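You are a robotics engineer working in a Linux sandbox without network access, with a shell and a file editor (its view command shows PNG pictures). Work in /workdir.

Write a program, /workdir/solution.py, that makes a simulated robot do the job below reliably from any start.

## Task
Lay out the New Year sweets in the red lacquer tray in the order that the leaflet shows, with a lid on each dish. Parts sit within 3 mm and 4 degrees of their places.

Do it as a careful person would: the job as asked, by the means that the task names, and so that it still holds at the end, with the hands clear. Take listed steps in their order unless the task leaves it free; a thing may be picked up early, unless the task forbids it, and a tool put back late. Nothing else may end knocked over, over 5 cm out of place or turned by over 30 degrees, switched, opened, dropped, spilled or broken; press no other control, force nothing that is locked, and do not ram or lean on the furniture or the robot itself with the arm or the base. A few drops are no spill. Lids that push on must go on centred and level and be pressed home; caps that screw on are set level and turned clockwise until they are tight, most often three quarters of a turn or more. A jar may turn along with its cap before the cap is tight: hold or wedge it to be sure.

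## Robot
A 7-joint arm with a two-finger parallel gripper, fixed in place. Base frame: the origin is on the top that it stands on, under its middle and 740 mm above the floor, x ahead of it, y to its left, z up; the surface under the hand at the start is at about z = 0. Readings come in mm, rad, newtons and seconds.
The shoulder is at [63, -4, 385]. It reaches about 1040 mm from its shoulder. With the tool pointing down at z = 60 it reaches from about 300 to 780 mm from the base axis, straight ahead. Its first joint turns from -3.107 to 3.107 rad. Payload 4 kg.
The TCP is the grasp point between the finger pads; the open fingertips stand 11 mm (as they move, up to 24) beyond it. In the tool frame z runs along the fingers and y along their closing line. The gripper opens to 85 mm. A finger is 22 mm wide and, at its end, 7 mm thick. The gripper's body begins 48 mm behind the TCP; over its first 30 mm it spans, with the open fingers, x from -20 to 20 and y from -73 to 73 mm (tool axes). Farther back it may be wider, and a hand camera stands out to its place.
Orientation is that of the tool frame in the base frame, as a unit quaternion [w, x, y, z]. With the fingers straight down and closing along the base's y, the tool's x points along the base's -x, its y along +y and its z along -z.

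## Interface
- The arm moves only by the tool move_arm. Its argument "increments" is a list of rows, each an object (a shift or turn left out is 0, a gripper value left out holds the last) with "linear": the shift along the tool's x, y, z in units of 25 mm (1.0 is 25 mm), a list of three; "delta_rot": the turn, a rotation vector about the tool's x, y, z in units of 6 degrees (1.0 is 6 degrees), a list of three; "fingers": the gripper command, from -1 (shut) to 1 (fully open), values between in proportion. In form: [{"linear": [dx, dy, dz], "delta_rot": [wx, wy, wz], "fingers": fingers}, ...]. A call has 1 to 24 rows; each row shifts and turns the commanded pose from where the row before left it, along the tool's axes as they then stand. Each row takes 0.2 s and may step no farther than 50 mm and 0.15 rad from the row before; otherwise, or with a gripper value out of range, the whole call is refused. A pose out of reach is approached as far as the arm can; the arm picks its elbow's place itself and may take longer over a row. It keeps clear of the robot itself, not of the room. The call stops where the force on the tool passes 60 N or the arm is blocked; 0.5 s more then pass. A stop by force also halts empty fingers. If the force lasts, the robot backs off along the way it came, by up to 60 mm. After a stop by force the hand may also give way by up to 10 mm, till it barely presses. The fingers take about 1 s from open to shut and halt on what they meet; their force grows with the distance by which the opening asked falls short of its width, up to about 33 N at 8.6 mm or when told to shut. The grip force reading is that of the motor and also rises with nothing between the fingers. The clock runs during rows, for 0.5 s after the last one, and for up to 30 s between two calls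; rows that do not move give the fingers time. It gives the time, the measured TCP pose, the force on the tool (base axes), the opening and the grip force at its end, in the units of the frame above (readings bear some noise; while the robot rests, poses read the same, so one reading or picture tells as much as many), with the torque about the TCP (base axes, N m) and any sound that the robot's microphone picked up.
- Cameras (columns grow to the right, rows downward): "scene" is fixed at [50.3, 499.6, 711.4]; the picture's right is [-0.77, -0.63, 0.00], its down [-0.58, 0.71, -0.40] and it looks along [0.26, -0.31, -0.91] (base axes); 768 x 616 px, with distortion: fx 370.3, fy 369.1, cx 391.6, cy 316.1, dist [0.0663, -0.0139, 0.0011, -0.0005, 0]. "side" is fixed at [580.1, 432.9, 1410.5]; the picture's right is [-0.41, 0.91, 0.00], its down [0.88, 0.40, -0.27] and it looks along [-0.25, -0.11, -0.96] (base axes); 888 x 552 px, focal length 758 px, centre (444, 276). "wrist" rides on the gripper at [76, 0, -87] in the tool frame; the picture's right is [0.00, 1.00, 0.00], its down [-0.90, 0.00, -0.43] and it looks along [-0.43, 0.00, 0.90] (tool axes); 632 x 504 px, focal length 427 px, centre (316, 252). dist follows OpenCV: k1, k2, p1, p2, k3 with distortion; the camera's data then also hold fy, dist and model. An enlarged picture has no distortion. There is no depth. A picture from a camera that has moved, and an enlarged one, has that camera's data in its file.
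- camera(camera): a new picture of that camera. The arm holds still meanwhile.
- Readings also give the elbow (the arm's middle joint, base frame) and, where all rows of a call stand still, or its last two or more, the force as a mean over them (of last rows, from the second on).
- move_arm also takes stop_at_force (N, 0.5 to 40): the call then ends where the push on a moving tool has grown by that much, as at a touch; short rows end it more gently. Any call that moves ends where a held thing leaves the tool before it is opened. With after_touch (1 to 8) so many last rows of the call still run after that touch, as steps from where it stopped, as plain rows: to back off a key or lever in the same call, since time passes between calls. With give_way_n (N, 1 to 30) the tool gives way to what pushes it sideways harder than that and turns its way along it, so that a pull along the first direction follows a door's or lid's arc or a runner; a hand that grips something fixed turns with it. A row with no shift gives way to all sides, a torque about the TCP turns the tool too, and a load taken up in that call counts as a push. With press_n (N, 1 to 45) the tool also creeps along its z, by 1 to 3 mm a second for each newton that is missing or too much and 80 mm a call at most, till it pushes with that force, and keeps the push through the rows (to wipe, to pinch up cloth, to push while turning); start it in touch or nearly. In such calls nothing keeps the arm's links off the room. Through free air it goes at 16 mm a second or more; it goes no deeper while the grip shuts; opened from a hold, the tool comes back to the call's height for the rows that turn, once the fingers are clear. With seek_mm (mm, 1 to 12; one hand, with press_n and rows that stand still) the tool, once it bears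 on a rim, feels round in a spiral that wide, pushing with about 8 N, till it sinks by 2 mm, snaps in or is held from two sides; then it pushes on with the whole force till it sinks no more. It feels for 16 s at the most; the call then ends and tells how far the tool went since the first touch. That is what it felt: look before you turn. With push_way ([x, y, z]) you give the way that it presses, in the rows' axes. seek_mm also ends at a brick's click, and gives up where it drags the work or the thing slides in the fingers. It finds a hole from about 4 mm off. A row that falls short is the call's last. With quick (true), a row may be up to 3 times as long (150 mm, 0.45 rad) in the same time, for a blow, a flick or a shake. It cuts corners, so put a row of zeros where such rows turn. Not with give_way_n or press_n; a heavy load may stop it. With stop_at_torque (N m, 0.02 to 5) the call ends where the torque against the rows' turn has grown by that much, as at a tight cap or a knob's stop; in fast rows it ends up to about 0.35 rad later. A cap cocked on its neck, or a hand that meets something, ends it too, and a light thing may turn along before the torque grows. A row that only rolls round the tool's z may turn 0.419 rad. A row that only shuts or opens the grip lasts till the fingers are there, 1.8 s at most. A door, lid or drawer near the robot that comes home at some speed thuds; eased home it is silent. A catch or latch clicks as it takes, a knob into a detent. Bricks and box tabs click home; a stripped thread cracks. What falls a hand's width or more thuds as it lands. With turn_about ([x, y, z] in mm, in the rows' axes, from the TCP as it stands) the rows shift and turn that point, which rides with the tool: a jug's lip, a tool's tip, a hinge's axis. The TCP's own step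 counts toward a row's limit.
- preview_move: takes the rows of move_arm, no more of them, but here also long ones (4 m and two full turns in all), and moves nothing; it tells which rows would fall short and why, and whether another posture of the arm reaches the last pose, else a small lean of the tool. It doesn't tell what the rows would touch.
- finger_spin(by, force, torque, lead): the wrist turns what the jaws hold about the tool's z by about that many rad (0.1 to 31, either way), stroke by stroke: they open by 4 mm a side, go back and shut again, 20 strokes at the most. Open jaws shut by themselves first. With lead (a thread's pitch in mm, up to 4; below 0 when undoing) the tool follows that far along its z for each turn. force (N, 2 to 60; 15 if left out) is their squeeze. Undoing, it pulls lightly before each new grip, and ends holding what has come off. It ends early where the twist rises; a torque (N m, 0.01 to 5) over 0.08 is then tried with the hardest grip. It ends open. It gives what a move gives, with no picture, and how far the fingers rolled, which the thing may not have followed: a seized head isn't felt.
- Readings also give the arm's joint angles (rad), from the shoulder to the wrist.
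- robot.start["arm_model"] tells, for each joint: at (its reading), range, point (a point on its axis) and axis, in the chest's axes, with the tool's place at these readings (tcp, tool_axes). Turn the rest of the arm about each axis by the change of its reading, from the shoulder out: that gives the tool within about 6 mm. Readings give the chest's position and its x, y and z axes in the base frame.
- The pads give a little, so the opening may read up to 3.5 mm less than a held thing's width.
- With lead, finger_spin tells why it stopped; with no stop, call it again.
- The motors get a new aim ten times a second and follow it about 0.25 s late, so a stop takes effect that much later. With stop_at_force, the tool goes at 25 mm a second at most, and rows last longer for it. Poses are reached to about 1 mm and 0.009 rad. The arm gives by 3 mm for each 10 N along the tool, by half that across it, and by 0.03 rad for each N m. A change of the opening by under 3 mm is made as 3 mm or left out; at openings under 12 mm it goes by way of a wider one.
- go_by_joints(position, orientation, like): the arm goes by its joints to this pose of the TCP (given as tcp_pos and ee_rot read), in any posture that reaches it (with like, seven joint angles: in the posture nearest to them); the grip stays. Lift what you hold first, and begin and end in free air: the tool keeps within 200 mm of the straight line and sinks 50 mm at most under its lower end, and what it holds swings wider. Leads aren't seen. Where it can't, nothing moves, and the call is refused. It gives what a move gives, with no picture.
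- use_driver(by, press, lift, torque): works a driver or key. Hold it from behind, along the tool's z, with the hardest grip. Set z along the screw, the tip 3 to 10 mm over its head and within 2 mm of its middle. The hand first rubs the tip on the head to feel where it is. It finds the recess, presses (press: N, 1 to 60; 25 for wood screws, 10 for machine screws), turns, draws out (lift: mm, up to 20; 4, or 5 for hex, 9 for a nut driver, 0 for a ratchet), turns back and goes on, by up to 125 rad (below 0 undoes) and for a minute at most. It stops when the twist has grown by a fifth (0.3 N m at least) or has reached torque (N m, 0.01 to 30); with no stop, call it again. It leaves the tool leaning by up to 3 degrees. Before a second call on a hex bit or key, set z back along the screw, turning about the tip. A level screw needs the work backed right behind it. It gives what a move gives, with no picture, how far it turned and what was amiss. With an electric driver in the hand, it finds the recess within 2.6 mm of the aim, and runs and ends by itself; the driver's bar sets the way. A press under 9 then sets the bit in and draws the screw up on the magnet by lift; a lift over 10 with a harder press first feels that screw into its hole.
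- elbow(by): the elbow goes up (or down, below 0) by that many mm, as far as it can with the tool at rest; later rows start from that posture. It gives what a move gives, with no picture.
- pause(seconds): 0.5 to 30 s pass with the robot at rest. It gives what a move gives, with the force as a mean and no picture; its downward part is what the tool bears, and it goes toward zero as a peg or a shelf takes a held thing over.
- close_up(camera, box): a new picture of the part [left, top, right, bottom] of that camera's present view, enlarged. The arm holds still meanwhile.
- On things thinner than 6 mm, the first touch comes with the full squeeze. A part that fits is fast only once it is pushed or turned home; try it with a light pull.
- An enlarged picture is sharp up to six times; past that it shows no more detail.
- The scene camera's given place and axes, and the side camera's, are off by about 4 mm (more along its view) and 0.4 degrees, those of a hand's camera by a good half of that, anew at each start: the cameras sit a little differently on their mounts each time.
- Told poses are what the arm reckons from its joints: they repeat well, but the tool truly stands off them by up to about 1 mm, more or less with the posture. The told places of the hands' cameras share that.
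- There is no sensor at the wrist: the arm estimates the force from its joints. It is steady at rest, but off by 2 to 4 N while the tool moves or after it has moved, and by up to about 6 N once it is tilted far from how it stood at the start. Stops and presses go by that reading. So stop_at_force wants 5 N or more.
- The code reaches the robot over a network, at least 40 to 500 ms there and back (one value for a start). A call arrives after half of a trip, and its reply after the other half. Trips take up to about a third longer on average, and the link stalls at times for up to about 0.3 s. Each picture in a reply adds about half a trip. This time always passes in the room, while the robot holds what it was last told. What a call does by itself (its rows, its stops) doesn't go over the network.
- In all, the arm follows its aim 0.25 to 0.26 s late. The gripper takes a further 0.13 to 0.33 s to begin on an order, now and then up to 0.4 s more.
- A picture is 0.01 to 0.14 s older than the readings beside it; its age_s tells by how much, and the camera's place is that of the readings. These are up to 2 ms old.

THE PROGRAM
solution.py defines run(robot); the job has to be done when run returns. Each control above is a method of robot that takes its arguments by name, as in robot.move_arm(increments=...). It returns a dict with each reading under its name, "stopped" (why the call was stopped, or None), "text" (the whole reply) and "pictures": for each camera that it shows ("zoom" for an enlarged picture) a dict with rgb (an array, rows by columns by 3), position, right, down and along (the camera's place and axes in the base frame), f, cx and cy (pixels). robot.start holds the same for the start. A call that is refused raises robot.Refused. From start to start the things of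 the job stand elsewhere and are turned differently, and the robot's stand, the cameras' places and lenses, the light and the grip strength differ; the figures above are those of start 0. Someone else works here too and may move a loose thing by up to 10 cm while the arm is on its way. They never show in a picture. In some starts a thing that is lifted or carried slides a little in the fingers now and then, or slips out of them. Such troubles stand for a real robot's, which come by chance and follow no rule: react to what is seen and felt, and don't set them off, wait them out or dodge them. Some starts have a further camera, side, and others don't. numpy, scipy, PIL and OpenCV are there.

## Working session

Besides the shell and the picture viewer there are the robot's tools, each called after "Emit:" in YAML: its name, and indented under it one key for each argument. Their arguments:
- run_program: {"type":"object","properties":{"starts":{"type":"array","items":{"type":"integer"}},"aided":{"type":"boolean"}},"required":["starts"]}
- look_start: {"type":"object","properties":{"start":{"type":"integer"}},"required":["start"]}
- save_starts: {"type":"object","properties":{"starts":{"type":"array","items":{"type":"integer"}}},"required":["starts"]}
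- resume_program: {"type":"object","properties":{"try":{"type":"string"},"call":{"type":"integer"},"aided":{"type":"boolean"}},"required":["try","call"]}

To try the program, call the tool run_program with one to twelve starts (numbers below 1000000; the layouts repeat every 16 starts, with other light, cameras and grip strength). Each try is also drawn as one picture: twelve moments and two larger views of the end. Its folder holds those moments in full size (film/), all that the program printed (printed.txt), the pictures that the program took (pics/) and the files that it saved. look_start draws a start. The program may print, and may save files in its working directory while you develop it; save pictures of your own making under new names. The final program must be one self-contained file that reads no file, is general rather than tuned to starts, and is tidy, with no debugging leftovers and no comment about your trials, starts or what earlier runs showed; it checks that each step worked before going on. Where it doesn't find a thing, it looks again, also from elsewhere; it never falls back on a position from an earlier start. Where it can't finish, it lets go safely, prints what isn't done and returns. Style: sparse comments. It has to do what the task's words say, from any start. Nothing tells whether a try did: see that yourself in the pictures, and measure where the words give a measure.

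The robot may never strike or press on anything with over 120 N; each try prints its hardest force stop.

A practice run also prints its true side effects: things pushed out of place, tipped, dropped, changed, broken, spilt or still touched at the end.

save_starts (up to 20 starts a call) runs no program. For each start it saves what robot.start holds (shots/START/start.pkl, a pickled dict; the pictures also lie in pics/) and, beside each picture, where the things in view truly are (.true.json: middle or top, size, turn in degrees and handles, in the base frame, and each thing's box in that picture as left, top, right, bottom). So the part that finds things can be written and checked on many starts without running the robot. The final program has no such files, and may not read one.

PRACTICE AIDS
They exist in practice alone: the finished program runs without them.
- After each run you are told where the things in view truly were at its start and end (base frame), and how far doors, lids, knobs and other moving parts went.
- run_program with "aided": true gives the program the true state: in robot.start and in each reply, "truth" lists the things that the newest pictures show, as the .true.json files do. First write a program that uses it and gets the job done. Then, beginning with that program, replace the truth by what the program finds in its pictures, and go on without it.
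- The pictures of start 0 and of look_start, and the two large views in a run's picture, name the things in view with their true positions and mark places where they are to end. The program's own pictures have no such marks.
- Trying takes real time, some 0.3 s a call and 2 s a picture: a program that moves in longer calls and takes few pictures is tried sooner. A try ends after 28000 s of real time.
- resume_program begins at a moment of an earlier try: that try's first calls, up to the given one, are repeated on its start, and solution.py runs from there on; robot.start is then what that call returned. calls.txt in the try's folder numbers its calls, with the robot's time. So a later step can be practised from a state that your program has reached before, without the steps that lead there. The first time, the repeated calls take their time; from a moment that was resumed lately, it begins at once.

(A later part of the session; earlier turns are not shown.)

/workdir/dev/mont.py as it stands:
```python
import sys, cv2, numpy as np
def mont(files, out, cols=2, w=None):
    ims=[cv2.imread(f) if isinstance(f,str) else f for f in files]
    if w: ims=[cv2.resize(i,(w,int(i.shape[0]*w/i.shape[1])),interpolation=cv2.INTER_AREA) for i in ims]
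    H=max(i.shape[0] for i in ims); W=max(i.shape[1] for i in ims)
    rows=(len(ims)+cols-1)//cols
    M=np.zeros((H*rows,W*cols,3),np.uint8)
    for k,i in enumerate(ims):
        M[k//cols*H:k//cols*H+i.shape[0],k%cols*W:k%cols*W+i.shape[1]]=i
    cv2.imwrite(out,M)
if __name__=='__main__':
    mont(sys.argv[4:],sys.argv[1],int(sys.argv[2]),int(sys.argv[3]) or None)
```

```bash
cd /workdir; grep -v '^go' runs/004_start0/printed.txt | sed "s/'truth'.*//" | grep -vE '^(chest|elbow|joint|ee_rot|ft_|t:|width|finger_f)' | cut -c1-330; python3 - <<'EOF'
import pickle,sys,cv2
sys.path.insert(0,'dev')
from mont import mont
L=pickle.load(open('runs/004_start0/log.pkl','rb'))
print([t for t,r in L])
g=lambda i: list(L[i][1]['pictures'].values())[0]['rgb'][:,:,::-1]
mont([g(i) for i in (6,8,10,12,16,18)],'dev/v.png',2)
EOF
```

```text
zero 2.4 [329.2, 330.0, 200.3] [ 0.     0.    -0.002] [0.9, 0.6, 1.9] 85.1 0.1 None
zero 3.3 [329.2, 330.0, 200.3] [ 0.     0.    -0.002] [0.9, 0.6, 1.7] 85.1 0.1 None
zero 4.5 [329.2, 330.0, 200.3] [ 0.     0.    -0.002] [0.9, 0.8, 1.8] 85.1 0.1 None
y+.3 5.4 [330.3, 330.6, 200.4] [ 0.     0.    -0.002] [0.4, 0.0, 1.2] 85.1 0.0 None
y+.3 6.3 [330.2, 330.5, 200.3] [ 0.     0.    -0.002] [0.5, 0.2, 1.4] 85.1 0.1 None
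y+.3 7.2 [329.2, 331.3, 200.3] [ 0.     0.    -0.002] [0.5, -0.2, 1.5] 85.1 0.1 None
y+.3 8.2 [329.2, 331.3, 200.2] [ 0.     0.    -0.002] [0.6, 0.0, 1.4] 85.1 0.1 None
y+.3 9.1 [329.3, 331.3, 200.2] [ 0.     0.    -0.002] [0.8, 0.0, 1.3] 85.1 0.1 None
y+.3 10.1 [329.3, 331.3, 200.2] [ 0.     0.    -0.002] [0.7, 0.1, 1.3] 85.1 0.1 None
y-.5 11.0 [329.3, 331.3, 200.2] [ 0.     0.    -0.002] [0.8, -0.1, 1.3] 85.1 0.1 None
y-.5 11.9 [329.3, 331.3, 200.2] [ 0.     0.    -0.002] [1.0, 0.0, 1.4] 85.1 0.1 None
y-.5 12.8 [330.0, 330.4, 200.1] [ 0.     0.    -0.002] [0.8, 0.0, 1.5] 85.1 0.0 None
y-.5 13.8 [329.6, 330.1, 200.2] [ 0.002  0.    -0.002] [1.0, 0.5, 1.6] 85.1 0.0 None
x-1 14.7 [328.1, 330.4, 200.0] [ 0.     0.    -0.002] [0.4, 0.8, 1.0] 85.1 0.0 None
x-1 15.6 [327.3, 329.7, 199.9] [ 0.     0.    -0.002] [0.7, 1.1, 1.5] 85.1 0.1 None
x-1 16.6 [326.7, 330.6, 200.2] [ 0.     0.    -0.002] [1.2, 1.4, 1.6] 85.1 0.1 None
x-1 17.5 [326.1, 329.9, 200.1] [ 0.     0.    -0.002] [0.8, 1.6, 1.7] 85.1 0.0 None
z-5 18.4 [325.5, 330.0, 195.2] [ 0.     0.    -0.002] [1.7, 1.0, 1.0] 85.1 0.1 None
z-5 19.4 [325.7, 330.4, 189.8] [ 0.     0.    -0.002] [2.3, 0.6, 0.8] 85.1 0.0 None
z-5 20.3 [325.3, 330.1, 185.2] [ 0.     0.    -0.002] [1.9, 1.3, 0.7] 85.1 0.0 None
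z-20 slow 23.0 [325.2, 329.9, 164.6] [ 0.     0.    -0.002] [1.4, 2.0, -1.6] 85.1 0.0 None
zero 24.4 [325.2, 330.0, 165.0] [ 0.     0.    -0.002] [1.4, 2.1, -1.5] 85.1 0.1 None
zero 25.7 [325.2, 330.0, 165.0] [ 0.     0.    -0.002] [1.3, 1.9, -1.6] 85.1 0.0 None
rot 26.6 [325.2, 330.0, 165.0] [ 0.     0.    -0.002] [1.1, 2.1, -1.6] 85.1 0.1 None
rot 27.6 [325.2, 330.0, 164.9] [ 0.    0.   -0.01] [1.7, 2.2, -1.7] 85.1 0.2 None
rot 28.5 [325.2, 330.0, 164.9] [ 0.    0.   -0.01] [1.8, 1.9, -1.6] 85.1 0.0 None
touch 116.3 [440.8, 170.0, 11.1] [ 0.0026 -0.     -2.4962] [1.4, 0.6, 1.8] 85.1 0.9 stopped in row 17: the force on the tool changed by as much as was asked; the commanded pose now lies on the row's line, as far along as the tool got
tcp_pos: [440.8, 170.0, 11.1]
contact_force: [1.4, 0.6, 1.8]
stopped in row 17: the force on the tool changed by as much as was asked; the commanded pose now lies on the row's line, as far along as the tool got
pause 117.5 [440.8, 170.0, 11.1] [ 0.0026 -0.     -2.4962] [1.4, 0.8, 1.5] 85.1 0.1 None
touch 124.2 [440.4, 169.3, 19.4] [-0.    -0.    -2.505] [1.5, 0.0, -0.5] 59.3 0.4 stopped in row 13: the force on the tool changed by as much as was asked; the commanded pose now lies on the row's line, as far along as the tool got
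tcp_pos: [440.4, 169.3, 19.4]
contact_force: [1.5, 0.0, -0.5]
stopped in row 13: the force on the tool changed by as much as was asked; the commanded pose now lies on the row's line, as far along as the tool got
pause 125.4 [440.4, 169.5, 19.4] [-0.    -0.    -2.505] [1.1, 0.4, -0.6] 59.3 0.0 None
touch 131.4 [440.1, 169.9, 23.8] [-0.0026 -0.     -2.4968] [1.1, 0.4, 0.8] 30.4 0.1 stopped in row 10: the force on the tool changed by as much as was asked; the commanded pose now lies on the row's line, as far along as the tool got
tcp_pos: [440.1, 169.9, 23.8]
contact_force: [1.1, 0.4, 0.8]
stopped in row 10: the force on the tool changed by as much as was asked; the commanded pose now lies on the row's line, as far along as the tool got
pause 132.7 [440.1, 170.2, 23.8] [-0.0026 -0.     -2.4968] [1.3, 0.5, 0.4] 30.4 0.1 None
touch 138.7 [439.4, 170.7, 24.1] [ 0.0053 -0.0079 -2.505 ] [2.5, 1.7, 1.6] 0.0 24.2 stopped in row 10: the force on the tool changed by as much as was asked; the commanded pose now lies on the row's line, as far along as the tool got
tcp_pos: [439.4, 170.7, 24.1]
contact_force: [2.5, 1.7, 1.6]
stopped in row 10: the force on the tool changed by as much as was asked; the commanded pose now lies on the row's line, as far along as the tool got
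pause 139.9 [439.8, 170.0, 24.2] [ 0.0053 -0.0079 -2.505 ] [2.2, 1.6, 1.0] 0.0 24.4 None
[200, 0, 35] -3.14 0 {'stopped': None, 'text': 'would fall short: row 1 (row 1: joint 4 at its end (1 is at the shoulder); short by 119.0 mm and 0.227 rad; no clear posture reaches the last pose from here; it does with the tool turned by [-0.367, 0.367, 0.0] rad about the base axes)', 'would fall short': 'row 1 (row 1: joint 4 a
[200, 0, 35] -3.14 -0.3 {'stopped': None, 'text': 'every row is in reach', 'every row is in reach': '', 
[200, 0, 35] -3.14 -0.45 {'stopped': None, 'text': 'every row is in reach', 'every row is in reach': '', 
[200, 0, 35] -0.4 0.4 {'stopped': None, 'text': 'every row is in reach', 'every row is in reach': '', 
[790, 100, 35] -3.14 0 {'stopped': None, 'text': 'every row is in reach', 'every row is in reach': '', 
['start', 'tray', 'tray', 'tray', 'tray', 'tray', 'trayz', 'cup', 'cup', 'cup', 'cup', 'dish', 'dish', 'dish', 'dish', 'lid', 'lid', 'lid', 'lid', 'fingers', 'fingers', 'fingers', 'fingers']
```

View /workdir/dev/v.png

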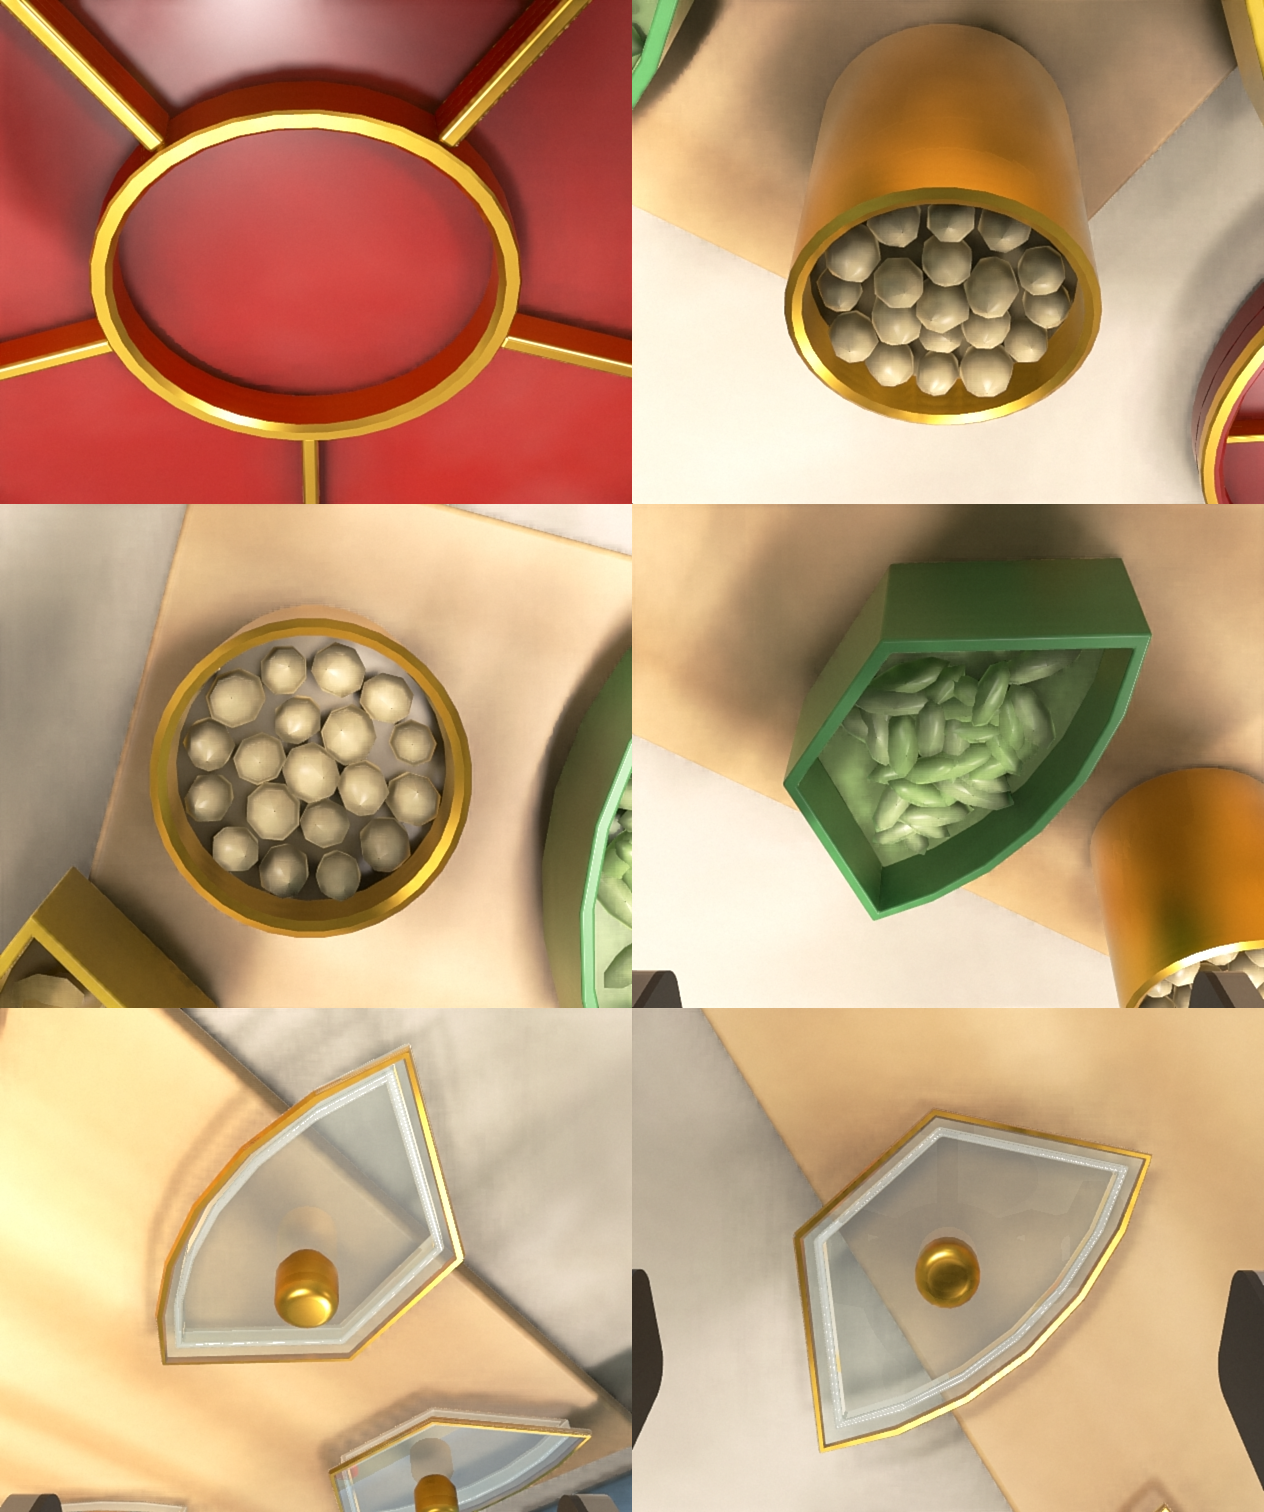

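```bash
cd /workdir; cat > dev/shapefit.py <<'EOF'
import numpy as np, cv2, pickle, sys
sys.path.insert(0,'dev')
from mont import mont
from scipy.spatial.transform import Rotation as Rot
from scipy.optimize import least_squares
def se3(v):
    T=np.eye(4); T[:3,:3]=Rot.from_rotvec(v[3:]).as_matrix(); T[:3,3]=v[:3]; return T
class View:
    def __init__(s,p):
        s.rgb=p['rgb']; s.img=cv2.GaussianBlur(p['rgb'].astype(np.float32),(0,0),0.7)
        s.told=np.eye(4); s.told[:3]=np.c_[p['right'],p['down'],p['along'],p['position']]
        s.f=p['f']; s.c=np.array([p['cx'],p['cy']])-0.5
    def proj(s,P,T,M):
        C=np.linalg.inv(s.told@M)@T; c=P@C[:3,:3].T+C[:3,3]
        return s.f*c[:,:2]/c[:,2:]+s.c, c[:,2]
def petal(x0,x1,y0,xt,yt):
    # inner flat at x0 (half width y0), apex x1, tips (xt,yt); arc in 6 chords
    r=((x1-xt)**2+yt**2)/(2*(x1-xt)); a=np.arcsin(yt/r); t=np.linspace(-a,a,7)
    return np.r_[np.c_[x1-r+r*np.cos(t),r*np.sin(t)],[[x0,y0],[x0,-y0]]]
def inset(V,d):
    e=np.roll(V,-1,0)-V; e/=np.linalg.norm(e,axis=1)[:,None]; n=np.c_[e[:,1],-e[:,0]]; m=np.roll(n,1,0)
    return V-d*(n+m)/(1+(n*m).sum(1))[:,None]
CNT=[6]*6+[18,13,18]
def poly(V,z):
    P=[];T=[]
    for i,n in enumerate(CNT):
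        a,b=V[i],V[(i+1)%9]; u=np.linspace(0.12,0.88,n)[:,None]
        P.append(np.c_[a+(b-a)*u,np.full(n,z)]); T.append(np.tile(np.r_[(b-a)/np.linalg.norm(b-a),0],(n,1)))
    return np.concatenate(P),np.concatenate(T)
def circ(r,z,n=72):
    t=np.arange(n)*2*np.pi/n; return np.c_[r*np.cos(t),r*np.sin(t),np.full(n,z)],np.c_[-np.sin(t),np.cos(t),0*t]
def cat(L): return [np.concatenate(x) for x in zip(*L)]
def facing(P,T,eye): return (np.cross(T,[0,0,1])*(eye-P)).sum(1)>8
def allv(e): return e+(np.ones(len(e[0]),bool),)
def fv(e,eye): return e+(facing(*e,eye),)
def bv(e,eye): return e+(facing(e[0],-e[1],eye),)
def side(c,r,z0,z1,eye,n=8):
    d=eye[:2]-c; a=np.arctan2(d[1],d[0]); b=np.arccos(min(1,r/np.linalg.norm(d)))
    return [(np.c_[np.tile(c+r*np.array([np.cos(a+s*b),np.sin(a+s*b)]),(n,1)),np.linspace(z0,z1,n)],np.tile([0,0,1.],(n,1)),np.full(n,np.linalg.norm(d)>2.5*r)) for s in(-1,1)]
def tray(s,eye):
    L=[allv(circ(s[0],20)),allv(circ(s[1],20)),allv(circ(s[2],s[4],40)),allv(circ(s[3],s[4],40)),fv(circ(s[7],s[8],40),eye),bv(circ(s[9],s[8],40),eye)]
    for k in range(5):
        a=np.pi/2+k*2*np.pi/5; d=np.array([np.cos(a),np.sin(a),0]); n=np.array([-d[1],d[0],0])
        for sg in(-1,1): L.append(allv((np.linspace(38,86,14)[:,None]*d+sg*s[5]*n+[0,0,s[6]],np.tile(d,(14,1)))))
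    return cat(L)
def dish(s,eye):
    V=petal(-s[0],s[0],s[1],s[2],s[3])
    return cat([allv(poly(V,s[5])),allv(poly(inset(V,s[4]),s[5])),fv(poly(inset(V,s[6]),0),eye)])
def lid(s,eye):
    V=petal(-s[0],s[0],s[1],s[2],s[3]); c=np.array([s[6],0])
    P,T=circ(s[7],s[8],24); P=P+[s[6],0,0]
    return cat([allv(poly(V,s[5])),allv(poly(inset(V,s[4]),s[5])),bv((P,T),eye)]+side(c,s[7],9,19,eye))
def cup(s,eye):
    return cat([allv(circ(s[0],s[2],60)),allv(circ(s[1],s[2],60)),fv(circ(s[3],0,60),eye)]+side(np.zeros(2),s[3],5,50,eye,15))
L=pickle.load(open('runs/004_start0/log.pkl','rb'))
V=lambda tags:[View(list(r['pictures'].values())[0]) for t,r in L if t in tags]
d=np.radians
O=[[tray,V(['tray','trayz']),[307,270,0,0,0,d(-97)],[99,95.7,32,29,12,1.1,12,32,4,29]],
   [dish,V(['dish']),[241,545,8,0,0,d(-82)],[28.3,20,12,51.5,2.5,34,0]],
   [lid,V(['lid']),[401,-39,8,0,0,d(99)],[28.3,20,12,51.5,1.3,6.5,1,7,21]],
   [cup,V(['cup']),[253,458,8,0,0,0],[28,25,61,27]]]
x=np.concatenate([np.zeros(6)]+[np.r_[o[2],o[3]] for o in O]).astype(float)
x=np.r_[x,np.zeros(3*sum(len(o[1]) for o in O))]
x0=x.copy()
def unpack(x):
    M=se3(x[:6]); k=6; out=[]; j=len(x)-3*sum(len(o[1]) for o in O)
    for f,vs,p,s in O:
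        T=se3(x[k:k+6]); sh=x[k+6:k+6+len(s)]; k+=6+len(s)
        for v in vs:
            T2=T.copy(); T2[:3,3]+=x[j:j+3]; j+=3
            out.append((f,v,T2,sh))
    return M,out
def geom(f,v,T,sh,M):
    eye=(np.linalg.inv(T)@(v.told@M))[:3,3]; P,Tn,vis=f(sh,eye)
    uv,z=v.proj(P,T,M); t=v.proj(P+Tn*.1,T,M)[0]-uv; t/=np.linalg.norm(t,axis=1)[:,None]
    return uv,t,vis,z
for it,sig in enumerate([3,3,2,2,1.2,1.2,.8,.8,.5,.5,.4,.4,.4]):
    M,U=unpack(x); mt=[]
    for f,v,T,sh in U:
        uv,t,vis,z=geom(f,v,T,sh,M); n=np.c_[-t[:,1],t[:,0]]; sc=v.f/np.median(z); R=int(2.5*sig*sc)+2
        o=np.arange(-R,R+1)
        pr=sum(cv2.remap(v.img,*[np.float32(uv[:,None,i]+n[:,None,i]*o+t[:,None,i]*k) for i in(0,1)],cv2.INTER_LINEAR) for k in(-2,0,2))/3
        g=np.linalg.norm(pr[:,2:]-pr[:,:-2],axis=2); o=o[1:-1]
        pk=(g[:,1:-1]>=g[:,2:])&(g[:,1:-1]>g[:,:-2]); r=g/(g+20)*np.exp(-.5*(o/sc/sig)**2); k=np.argmax(r[:,1:-1]*pk,1)+1; i=np.arange(len(k))
        sub=np.clip(.5*(g[i,k-1]-g[i,k+1])/(g[i,k-1]-2*g[i,k]+g[i,k+1]-1e-6),-.5,.5)
        ok=vis&(uv>R).all(1)&(uv<np.array(v.img.shape[1::-1])-R).all(1)&pk.any(1)
        mt.append((uv+n*(o[k]+sub)[:,None],n,ok*np.sqrt(g[i,k]/(g[i,k]+20))/sc))
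    pw=np.r_[[.3]*3,[200]*3,np.concatenate([np.r_[.01,.01,3,1000,1000,0 if o[0]!=cup else 100,[.3 if it>1 else 30]*len(o[3])] for o in O]),[2]*(3*len(U))]
    def res(x):
        M,U=unpack(x); r=np.concatenate([((geom(f,v,T,sh,M)[0]-q)*n).sum(1)*w for (f,v,T,sh),(q,n,w) in zip(U,mt)])
        s=sig*.5; return np.r_[np.sign(r)*s*np.sqrt(np.log1p((r/s)**2))*2,(x-x0)*pw]
    x=least_squares(res,x,max_nfev=3,x_scale='jac').x
np.set_printoptions(precision=2,suppress=True,linewidth=200)
print('mount',x[:3],np.degrees(x[3:6])); k=6
for f,vs,p,s in O:
    print(f.__name__,x[k:k+3],np.degrees(Rot.from_rotvec(x[k+3:k+6]).as_euler('xyz')),x[k+6:k+6+len(s)]); k+=6+len(s)
print(x[k:].reshape(-1,3).T)
M,U=unpack(x); ims=[]
for f,v,T,sh in U:
    uv,t,vis,z=geom(f,v,T,sh,M); im=v.rgb[:,:,::-1].copy()
    for p in uv[vis]: cv2.circle(im,tuple(int(a*16) for a in p),14,(255,0,0),-1,cv2.LINE_AA,4)
    ims.append(im)
mont([ims[i] for i in(5,7,11,15)],'dev/v.png',2)
EOF
time python3 dev/shapefit.py
```

```text
mount [ 1.12 -0.82 -2.29] [ 0.09  0.04 -0.05]
tray [306.58 271.18   0.2 ] [ -0.03   0.   -96.58] [99.12 95.83 31.31 31.3  13.05  0.   12.72 31.49  6.17 31.16]
dish [240.66 545.7    7.92] [  0.01   0.01 -81.85] [28.65 21.72 12.71 51.74  2.56 33.14 -0.39]
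lid [400.76 -38.38   7.99] [-0.01 -0.01 98.72] [27.29 20.14 12.77 49.62  0.    6.48  0.4   6.9  20.12]
cup [253.27 458.56   8.14] [ 0.   -0.01 -0.  ] [28.32 25.25 60.05 28.33]
[[ 0.1   0.18  0.67  0.14 -0.64 -0.45  0.21 -0.17  0.07 -0.11  0.03 -0.64  0.83 -0.22 -0.21 -0.37  0.21  0.38]
 [ 0.02  0.33  0.05 -0.32 -0.03 -0.05  0.06  0.    0.09 -0.15 -0.13 -0.03 -0.13  0.29  0.2   0.17 -0.11 -0.26]
 [-0.13 -0.02 -0.48 -0.18  0.5   0.77 -0.16 -0.44 -0.23  0.67 -0.72 -0.23  0.63  0.3  -0.06  0.14 -0.01  0.25]]
real	0m47.449s
user	0m53.771s
sys	0m0.356s
```

View /workdir/dev/v.png

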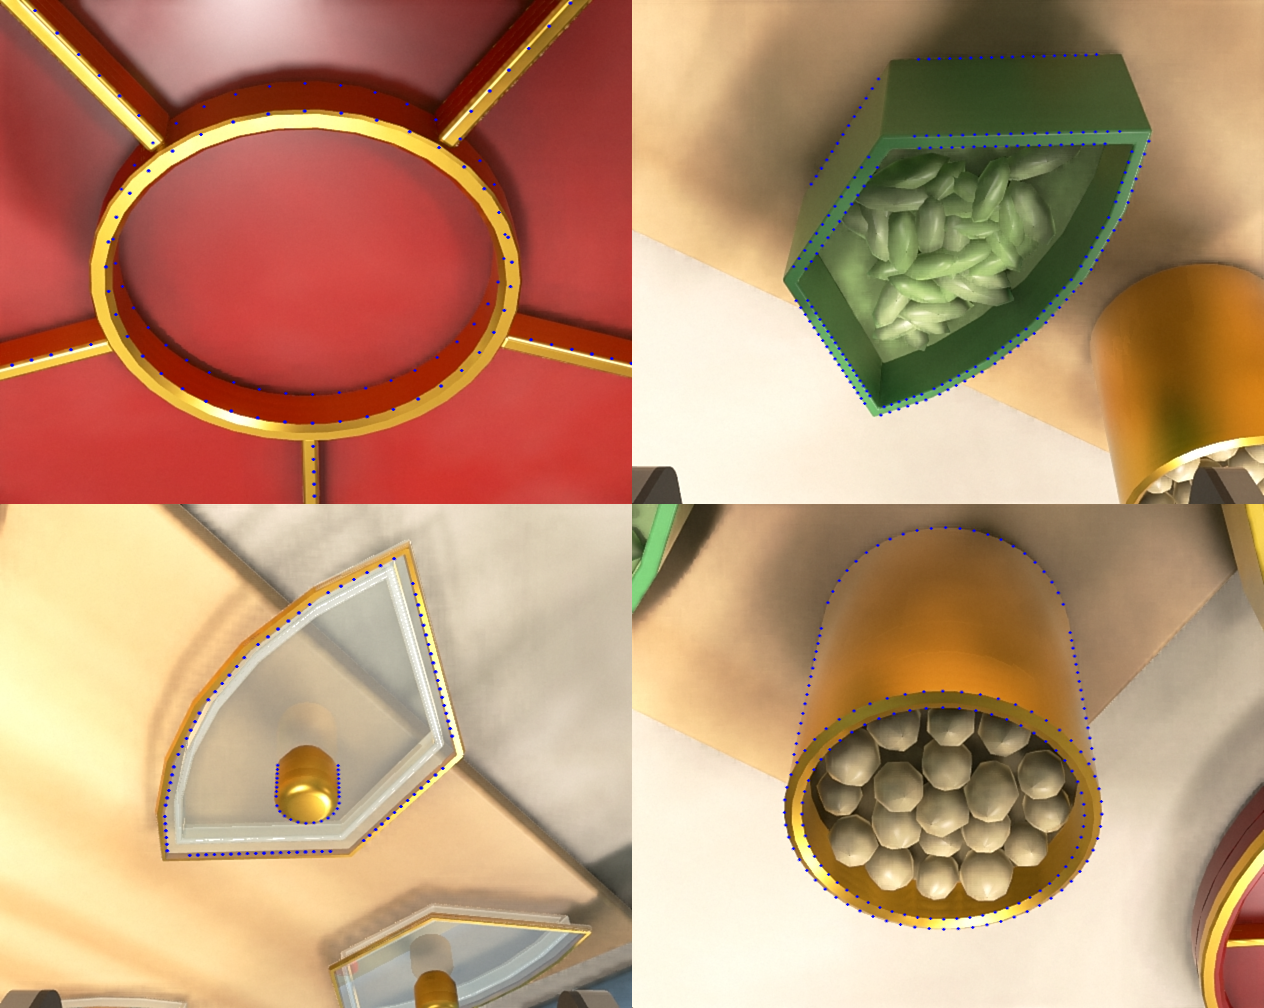

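```bash
cd /workdir; python3 - <<'EOF'
import re
s=open('dev/shapefit.py').read()
exec(s[:s.index("x=np.concatenate([np.zeros(6)]")])
M=se3(np.r_[1.12,-.82,-2.29,np.radians([.09,.04,-.05])])
def rect(v,T,z,half,res,c=(0,0)):
    gx,gy=np.meshgrid(np.arange(-half[0],half[0],res)+c[0],np.arange(-half[1],half[1],res)+c[1])
    uv,_=v.proj(np.c_[gx.ravel(),gy.ravel(),np.full(gx.size,z)],T,M)
    im=cv2.remap(v.rgb,np.float32(uv[:,0].reshape(gx.shape)),np.float32(uv[:,1].reshape(gx.shape)),cv2.INTER_CUBIC)[:,:,::-1].copy()
    for x in range(int(c[0]-half[0]),int(c[0]+half[0])+1):
        u=int(round((x-c[0]+half[0])/res)); cv2.line(im,(u,0),(u,14 if x%5==0 else 6),(255,0,0),1)
        if x%5==0: cv2.putText(im,str(x),(u-10,28),0,.4,(255,0,0))
    return im
Tl=se3([400.76,-38.38,8,0,0,np.radians(98.72)]); Tt=se3([306.58,271.18,0,0,0,np.radians(-96.58)])
ims=[rect(v,Tl,6.5,(35,7),.07,(0,-3)) for v in O[2][1]]
ims+=[rect(v,Tt,13,(35,5),.07,(0,0)) for v in O[0][1][:3:2]]+[rect(v,Tt,20,(35,5),.07,(70,0)) for v in O[0][1][:4]]
ims=[np.pad(i,((0,3),(0,0),(0,0))) for i in ims]
cv2.imwrite('dev/v.png',np.vstack([i[:,:1000] for i in ims]))
for v in O[2][1]: print((np.linalg.inv(Tl)@v.told@M)[:3,3].round())
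for v in O[0][1]: print((np.linalg.inv(Tt)@v.told@M)[:3,3].round())
F=[r['pictures']['wrist']['rgb'][252:,:,::-1] for t,r in L if t=='fingers']
mont(F,'dev/v2.png',2)
EOF
```

```text
[ 68.  37. 171.]
[ 60. -90. 128.]
[-62. -46. 172.]
[-26.  25. 192.]
[  11. -107.  247.]
[-101.  -37.  246.]
[-65.  85. 247.]
[ 66.  85. 247.]
[ 63.  82. 135.]
[ 63.  82. 135.]
```

View /workdir/dev/v.png

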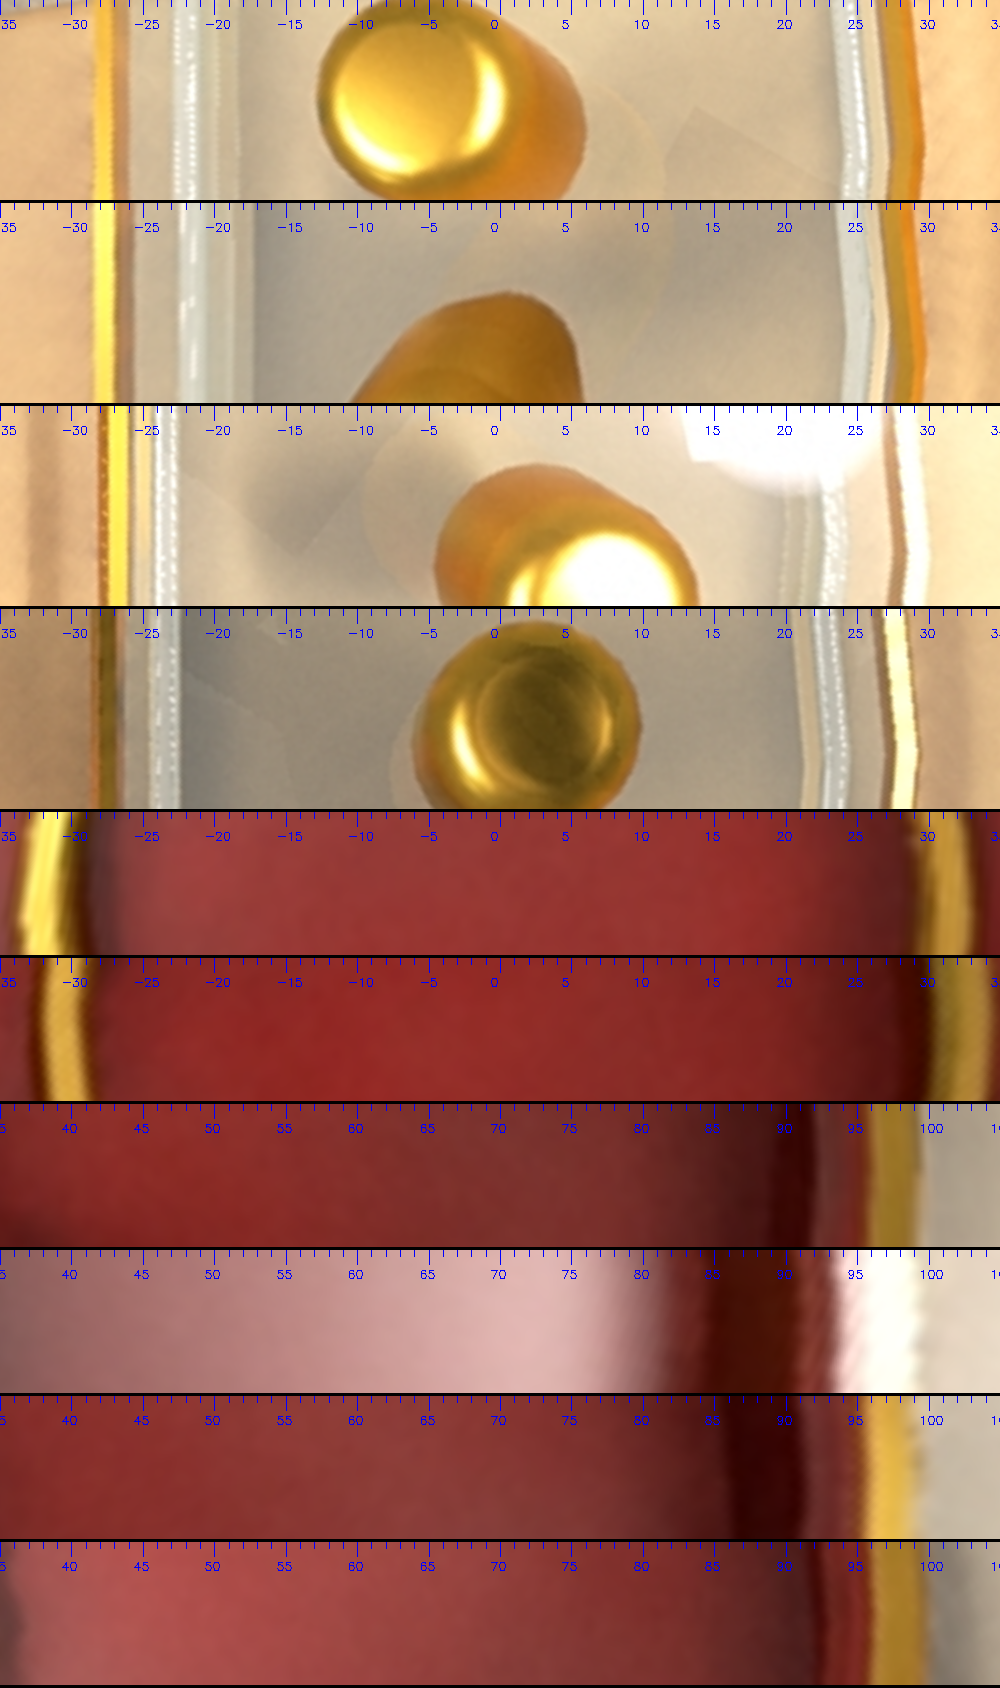

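View /workdir/dev/v2.png

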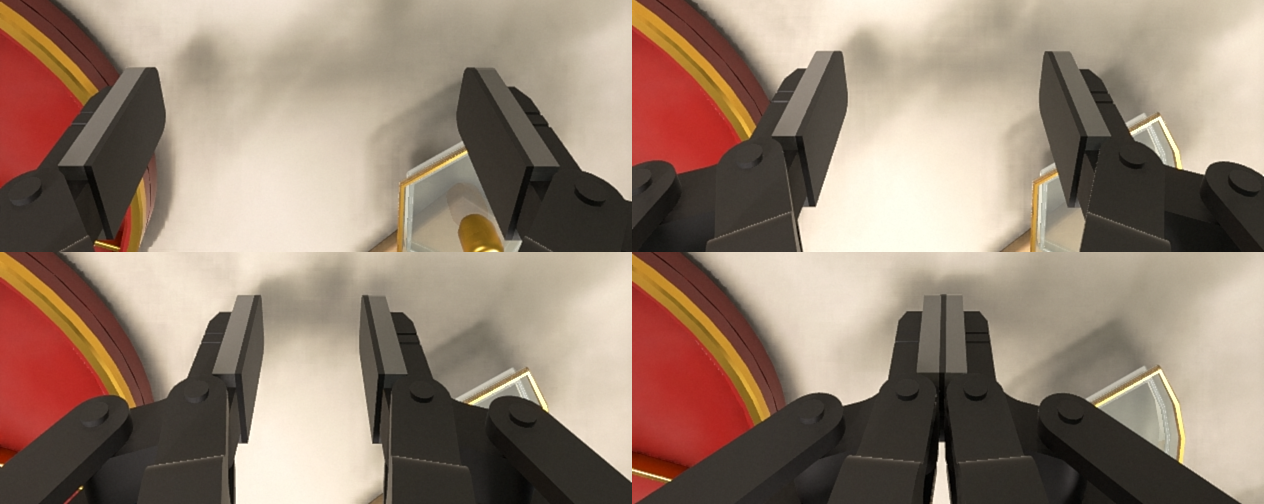

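```bash
cd /workdir; mkdir -p src; cat > src/a_geom.py <<'EOF'
"""Lays out the New Year sweets in the lacquer tray as the leaflet shows and puts a lid on each dish.

Lengths are in mm and angles in rad. Poses are 4x4 matrices, in the base frame unless named otherwise.
A part's origin is the middle of its underside; a petal's x axis points at its curved side.
"""
from dataclasses import dataclass, field
from itertools import product

import cv2
import numpy as np
from scipy import fft, ndimage
from scipy.optimize import linear_sum_assignment
from scipy.spatial import cKDTree
from scipy.spatial.transform import Rotation

# The leaflet's steps: white at the front, the others anticlockwise from it; then the cup, then the lids.
ORDER = ("white", "orange", "green", "yellow", "blue")

FIFTH = 2 * np.pi / 5
UP = np.array([0.0, 0.0, 1.0])
DOWN = np.diag([-1.0, 1.0, -1.0, 1.0])


class Trouble(Exception):
    """A step went wrong and may be tried again."""


# ---------------------------------------------------------------- geometry

def frame(pos=(0, 0, 0), turn=(0, 0, 0)):
    T = np.eye(4)
    T[:3, :3] = cv2.Rodrigues(np.array(turn, float))[0]
    T[:3, 3] = pos
    return T


def spin(angle):
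    return frame(turn=(0, 0, angle))


def inv(T):
    return np.linalg.inv(T)


def apply(T, points):
    return np.asarray(points, float) @ T[:3, :3].T + T[:3, 3]


def rotvec(T):
    return Rotation.from_matrix(T[:3, :3]).as_rotvec()


def unit(v):
    return v / (np.linalg.norm(v, axis=-1, keepdims=True) + 1e-12)


def wrap(angle, period=2 * np.pi):
    return (angle + period / 2) % period - period / 2


def bearing(v):
    return np.arctan2(v[1], v[0])


def heading(angle):
    return np.array([np.cos(angle), np.sin(angle), 0.0])


def yaw(T):
    return np.arctan2(T[1, 0] - T[0, 1], T[0, 0] + T[1, 1])


def tilt(T):
    return np.arccos(np.clip(T[2, 2], -1, 1))


def gap(A, B):
    """Horizontal distance between two poses."""
    return np.linalg.norm(A[:2, 3] - B[:2, 3])


def raised(T, dz):
    return frame((0, 0, dz)) @ T


def stepped(T, step):
    """T shifted by step[:3] and turned about its origin by step[3:], in base axes."""
    out = frame(turn=step[3:]) @ T
    out[:3, 3] = T[:3, 3] + step[:3]
    return out


def offset(A, B):
    """The step that takes pose A to pose B."""
    return np.r_[B[:3, 3] - A[:3, 3], rotvec(B @ inv(A))]

EOF
cat > src/b_shapes.py <<'EOF'

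# ---------------------------------------------------------------- shapes of the parts

TRAY_RADIUS, TRAY_HEIGHT, TRAY_FLOOR, RIB_TOP, SLOT_RADIUS = 99.0, 20.0, 6.0, 14.0, 63.0
DISH_HEIGHT, DISH_WIDTH = 34.0, 57.0
CUP_HEIGHT, CUP_RADIUS = 62.0, 28.2
LID_HEIGHT, LID_LIP, LID_PLATE, KNOB_RADIUS = 23.0, 4.0, 7.0, 7.0
BOARD_TOP = 8.0
CREASE, RIM, GOLD = range(3)


def petal(inset=0.0):
    """Corners of a dish or lid, anticlockwise: six chords of the outer arc, then the inner flat."""
    a = np.linspace(-0.598, 0.598, 7)
    corners = np.r_[np.c_[91.8 * np.cos(a) - 63.25, 91.8 * np.sin(a)], [[-28.55, 21.65], [-28.55, -21.65]]]
    out = unit(np.roll(corners, -1, 0) - corners)[:, ::-1] * (1, -1)
    before = np.roll(out, 1, 0)
    return corners - inset * (out + before) / (1 + (out * before).sum(1))[:, None]


def line(a, b, spacing=3.0):
    """Points along an edge, and its direction at each."""
    a, b = np.array(a, float), np.array(b, float)
    n = max(2, int(np.linalg.norm(b - a) / spacing))
    return a + (b - a) * ((np.arange(n) + 0.7) / (n + 0.4))[:, None], np.tile(unit(b - a), (n, 1))


def polygon(corners, z, spacing=3.0):
    sides = [line((*a, z), (*b, z), spacing) for a, b in zip(corners, np.roll(corners, -1, 0))]
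    return tuple(np.concatenate(x) for x in zip(*sides))


def circle(radius, z, spacing=3.0):
    a = np.linspace(0, 2 * np.pi, int(2 * np.pi * radius / spacing), endpoint=False)
    return np.c_[radius * np.cos(a), radius * np.sin(a), np.full(len(a), z)], np.c_[-np.sin(a), np.cos(a), 0 * a]


def edge(curve, kind=CREASE, half=0.0, side=0):
    """Rows of point, direction, kind, half width and side (1: seen from outside only, -1: from inside only)."""
    return np.c_[curve[0], curve[1], np.tile([kind, half, side], (len(curve[0]), 1))]


@dataclass
class Shape:
    name: str
    rows: np.ndarray
    outline: tuple
    height: float
    period: float = 2 * np.pi
    barrel: tuple = None

    def edges(self, eye):
        """The edges that show from this eye point, given in the part's frame."""
        rows = self.rows
        facing = (np.cross(rows[:, 3:6], UP) * unit(eye - rows[:, :3])).sum(1)
        rows = [rows[(rows[:, 8] == 0) | (facing * rows[:, 8] > 0.12)]]
        if self.barrel and np.hypot(*eye[:2]) > self.barrel[0] + 35:
            radius, low, high = self.barrel
            for sign in (-1, 1):
                foot = radius * heading(bearing(eye) + sign * np.arccos(radius / np.hypot(*eye[:2])))
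                rows.append(edge(line(foot + low * UP, foot + high * UP)))
        return np.concatenate(rows)


def make_tray():
    rows = [edge(circle(97.5, 19.5, 5), GOLD, 1.7), edge(circle(31.3, 13.0), GOLD, 1.6)]
    for k in range(5):
        d = heading((k + 0.5) * FIFTH)
        rows.append(edge(line(35 * d + 12.9 * UP, 89 * d + 12.9 * UP), GOLD, 1.1))
    rows = np.concatenate(rows)
    return Shape("tray", rows, (rows[:, :3], rows[:, 3:6]), TRAY_HEIGHT, FIFTH)


def make_dish():
    rim = polygon(petal(1.25), DISH_HEIGHT - 0.5)
    rows = [edge(rim, RIM, 1.25), edge(polygon(petal(-0.2), 0.3, 4), side=1)]
    return Shape("dish", np.concatenate(rows), rim, DISH_HEIGHT)


def make_cup():
    rim = circle(26.8, CUP_HEIGHT - 1.5)
    rows = [edge(rim, GOLD, 1.5), edge(circle(CUP_RADIUS, 0.3), side=1)]
    return Shape("cup", np.concatenate(rows), rim, CUP_HEIGHT, 0.0, (CUP_RADIUS, 6, CUP_HEIGHT - 8))


def make_lid():
    rim = polygon(petal(0.8), LID_PLATE - 0.5)
    rows = [edge(rim, GOLD, 1.0), edge(circle(KNOB_RADIUS, LID_HEIGHT - 2.8, 2), side=-1)]
    return Shape("lid", np.concatenate(rows), rim, LID_HEIGHT, barrel=(KNOB_RADIUS, 9, 19))


TRAY, DISH, CUP, LID = make_tray(), make_dish(), make_cup(), make_lid()

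EOF
cat > src/d_arm.py <<'EOF'

# ---------------------------------------------------------------- the arm

SHOULDER = np.array([60.0, 0.0, 385.0])
WRIST_BACK, NEAREST, FARTHEST = 309.5, 256.0, 716.0
CAMERA = np.array([[0, -0.9023, -0.4311, 76], [1, 0, 0, 0], [0, -0.4311, 0.9023, -87], [0, 0, 0, 1]])
LOOK_DOWN = 0.445


def fingertip(width):
    """How far the fingertips stand beyond the TCP at this opening."""
    return np.sqrt(57 ** 2 - ((width - 12.6) / 2) ** 2) - 32.7


def tool_pose(pos, psi, lean=0.0):
    """Fingers down with the camera looking towards psi; a positive lean lifts the camera's side."""
    return frame(pos) @ spin(psi) @ frame(turn=(0, lean, 0)) @ DOWN


def wrist(T):
    return T[:3, 3] - WRIST_BACK * T[:3, 2] - SHOULDER


def split(T):
    """A tool pose's lean (a level rotation vector) and its turn about the vertical."""
    upright = T @ DOWN
    psi = yaw(upright)
    return rotvec(upright @ spin(-psi)), psi


def roll(T):
    """Roughly the last joint's angle at this pose."""
    return wrap(split(T)[1] - bearing(wrist(T)) + np.pi)


def reach_margin(T):
    d = np.linalg.norm(wrist(T))
    return min(d - NEAREST, FARTHEST - d)


def within_reach(T):
    """T, shifted level as far as needed for the elbow's range."""
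    w = wrist(T)
    d = np.clip(np.linalg.norm(w), NEAREST - 4, FARTHEST + 8)
    level = np.sqrt(max(d ** 2 - w[2] ** 2, 0))
    return frame(heading(bearing(w)) * (level - np.hypot(*w[:2]))) @ T


class Arm:
    def __init__(self, robot):
        self.robot = robot
        self.reply = robot.start
        self.aim = self.pose
        self.opening = 85.0

    @property
    def pose(self):
        w, x, y, z = self.reply["ee_rot"]
        return frame(self.reply["tcp_pos"], Rotation.from_quat([x, y, z, w]).as_rotvec())

    @property
    def width(self):
        return self.reply["width"]

    def follow(self, poses, **options):
        """Runs through the poses, one a row. Returns why it stopped early, or None."""
        for first in range(0, len(poses), 24):
            rows, at = [], self.aim
            for T in poses[first:first + 24]:
                step = inv(at) @ T
                rows.append({"linear": (step[:3, 3] / 25).tolist(),
                             "delta_rot": (rotvec(step) / np.radians(6)).tolist(),
                             "fingers": self.opening / 42.5 - 1})
                at = T
            self.reply = self.robot.move_arm(increments=rows, **options)
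            self.aim = at
            miss = offset(at, self.pose)
            short = np.linalg.norm(miss[:3]) > 6 or np.linalg.norm(miss[3:]) > 0.06
            if self.reply["stopped"] or short:
                self.aim = self.pose
                return self.reply["stopped"] or "fell short"
        return None

    def path(self, goal):
        """Poses along the straight way to the goal as a function of 0..1, turning the way the last joint allows."""
        start = self.aim
        (lean0, psi0), (lean1, psi1) = split(start), split(goal)
        joint = self.reply["joint angles"][6]
        now = joint + wrap(roll(start) - joint)
        swing = wrap(bearing(wrist(goal))) - wrap(bearing(wrist(start)))
        turn = wrap(psi1 - psi0)
        if abs(now + turn - swing) > np.pi + 0.25:
            turn -= 2 * np.pi * np.sign(now + turn - swing)

        def at(s):
            pos = start[:3, 3] + s * (goal[:3, 3] - start[:3, 3])
            return frame(pos, lean0 + s * (lean1 - lean0)) @ spin(psi0 + s * turn) @ DOWN
        return at

    def glide(self, poses, speed, **options):
        """Runs along a dense chain of poses at up to speed mm a row, starting and ending gently."""
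        poses = [self.aim] + list(poses)
        steps = np.array([offset(a, b) for a, b in zip(poses, poses[1:])])
        cost = np.maximum(np.linalg.norm(steps[:, :3], axis=1) / speed, np.linalg.norm(steps[:, 3:], axis=1) / 0.14)
        total = np.r_[0, np.cumsum(cost + 1e-9)]
        pace = np.ones(int(total[-1]) + 2)
        pace[[0, -1]] = 0.5
        rows = []
        for s in np.cumsum(pace) / pace.sum() * total[-1]:
            k = min(np.searchsorted(total, s) - 1, len(steps) - 1)
            rows.append(stepped(poses[k], steps[k] * (s - total[k]) / (total[k + 1] - total[k])))
        return self.follow(rows, **options)

    def move(self, goal, speed=45.0, **options):
        at = self.path(goal)
        return self.glide([within_reach(at(s)) for s in np.linspace(0, 1, 41)[1:]], speed, **options)

    def grip(self, opening):
        self.opening = float(np.clip(opening, 0, 85))
        self.follow([self.aim])

EOF
cat > dev/collect.py <<'EOF'

import pickle
def run(robot):
    arm = Arm(robot); log = []
    truth = {}
    def note(r):
        for x in r.get('truth', []):
            truth[(x['name'], tuple(x['centre'][:2]))] = x
    def shot(tag):
        r = robot.camera(camera='wrist'); note(r)
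        log.append((tag, r))
    def go(T):
        why = arm.move(T)
        print(T[:3, 3].round(), why, offset(T, arm.pose).round(3), np.round(arm.reply['joint angles'], 2), round(roll(T), 2), round(reach_margin(T)), arm.reply['t'])
    note(robot.start)
    go(raised(arm.aim, 375 - arm.aim[2, 3]))
    for az in np.radians([-85, -57, -29, -1, 27, 54, 81]):
        eye = SHOULDER * (1, 1, 0) + 430 * heading(az) + 480 * UP
        T = tool_pose((0, 0, 0), az - np.pi / 2, LOOK_DOWN)
        go(frame(eye - apply(T, CAMERA[:3, 3])) @ T)
        shot('survey')
    things = list(truth.values())
    C = np.array([x for x in things if 'lacquer' in x['name']][0]['centre'])
    az = bearing(C - SHOULDER)
    for r in (-2.0, 0.0, 2.0):
        psi = az + np.pi + r
        go(within_reach(tool_pose(C + 170 * UP - 25 * heading(psi), psi)))
        shot('tray')
    for x in sorted(things, key=lambda x: -bearing(np.array(x['centre']) - SHOULDER)):
        if not (x['name'].endswith(('dish', 'cup', 'lid'))): continue
        C = np.array(x['centre']); top = C[2] + x['size'][2] / 2
        az = bearing(C - SHOULDER)
        best = None
        for flip in (-1, 1):
            for lean in np.arange(-0.5, 0.51, 0.1):
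                psi = np.radians(x['yaw']) + flip * np.pi / 2 if 'dish' in x['name'] else az + np.pi + flip * 2.4
                T = tool_pose((C[0], C[1], top + 85), psi, lean)
                c = abs(lean) + max(0, -reach_margin(T)) * .05 + max(0, abs(roll(T)) - 2.6) * 2
                if best is None or c < best[0]: best = (c, T)
        go(best[1])
        shot(x['name'] + ' %d %d' % tuple(C[:2]))
    pickle.dump(log, open('log.pkl', 'wb'))
EOF
cat src/a_geom.py src/b_shapes.py src/d_arm.py dev/collect.py > solution.py; python3 -c "import solution"
```

```text
(no output)
```

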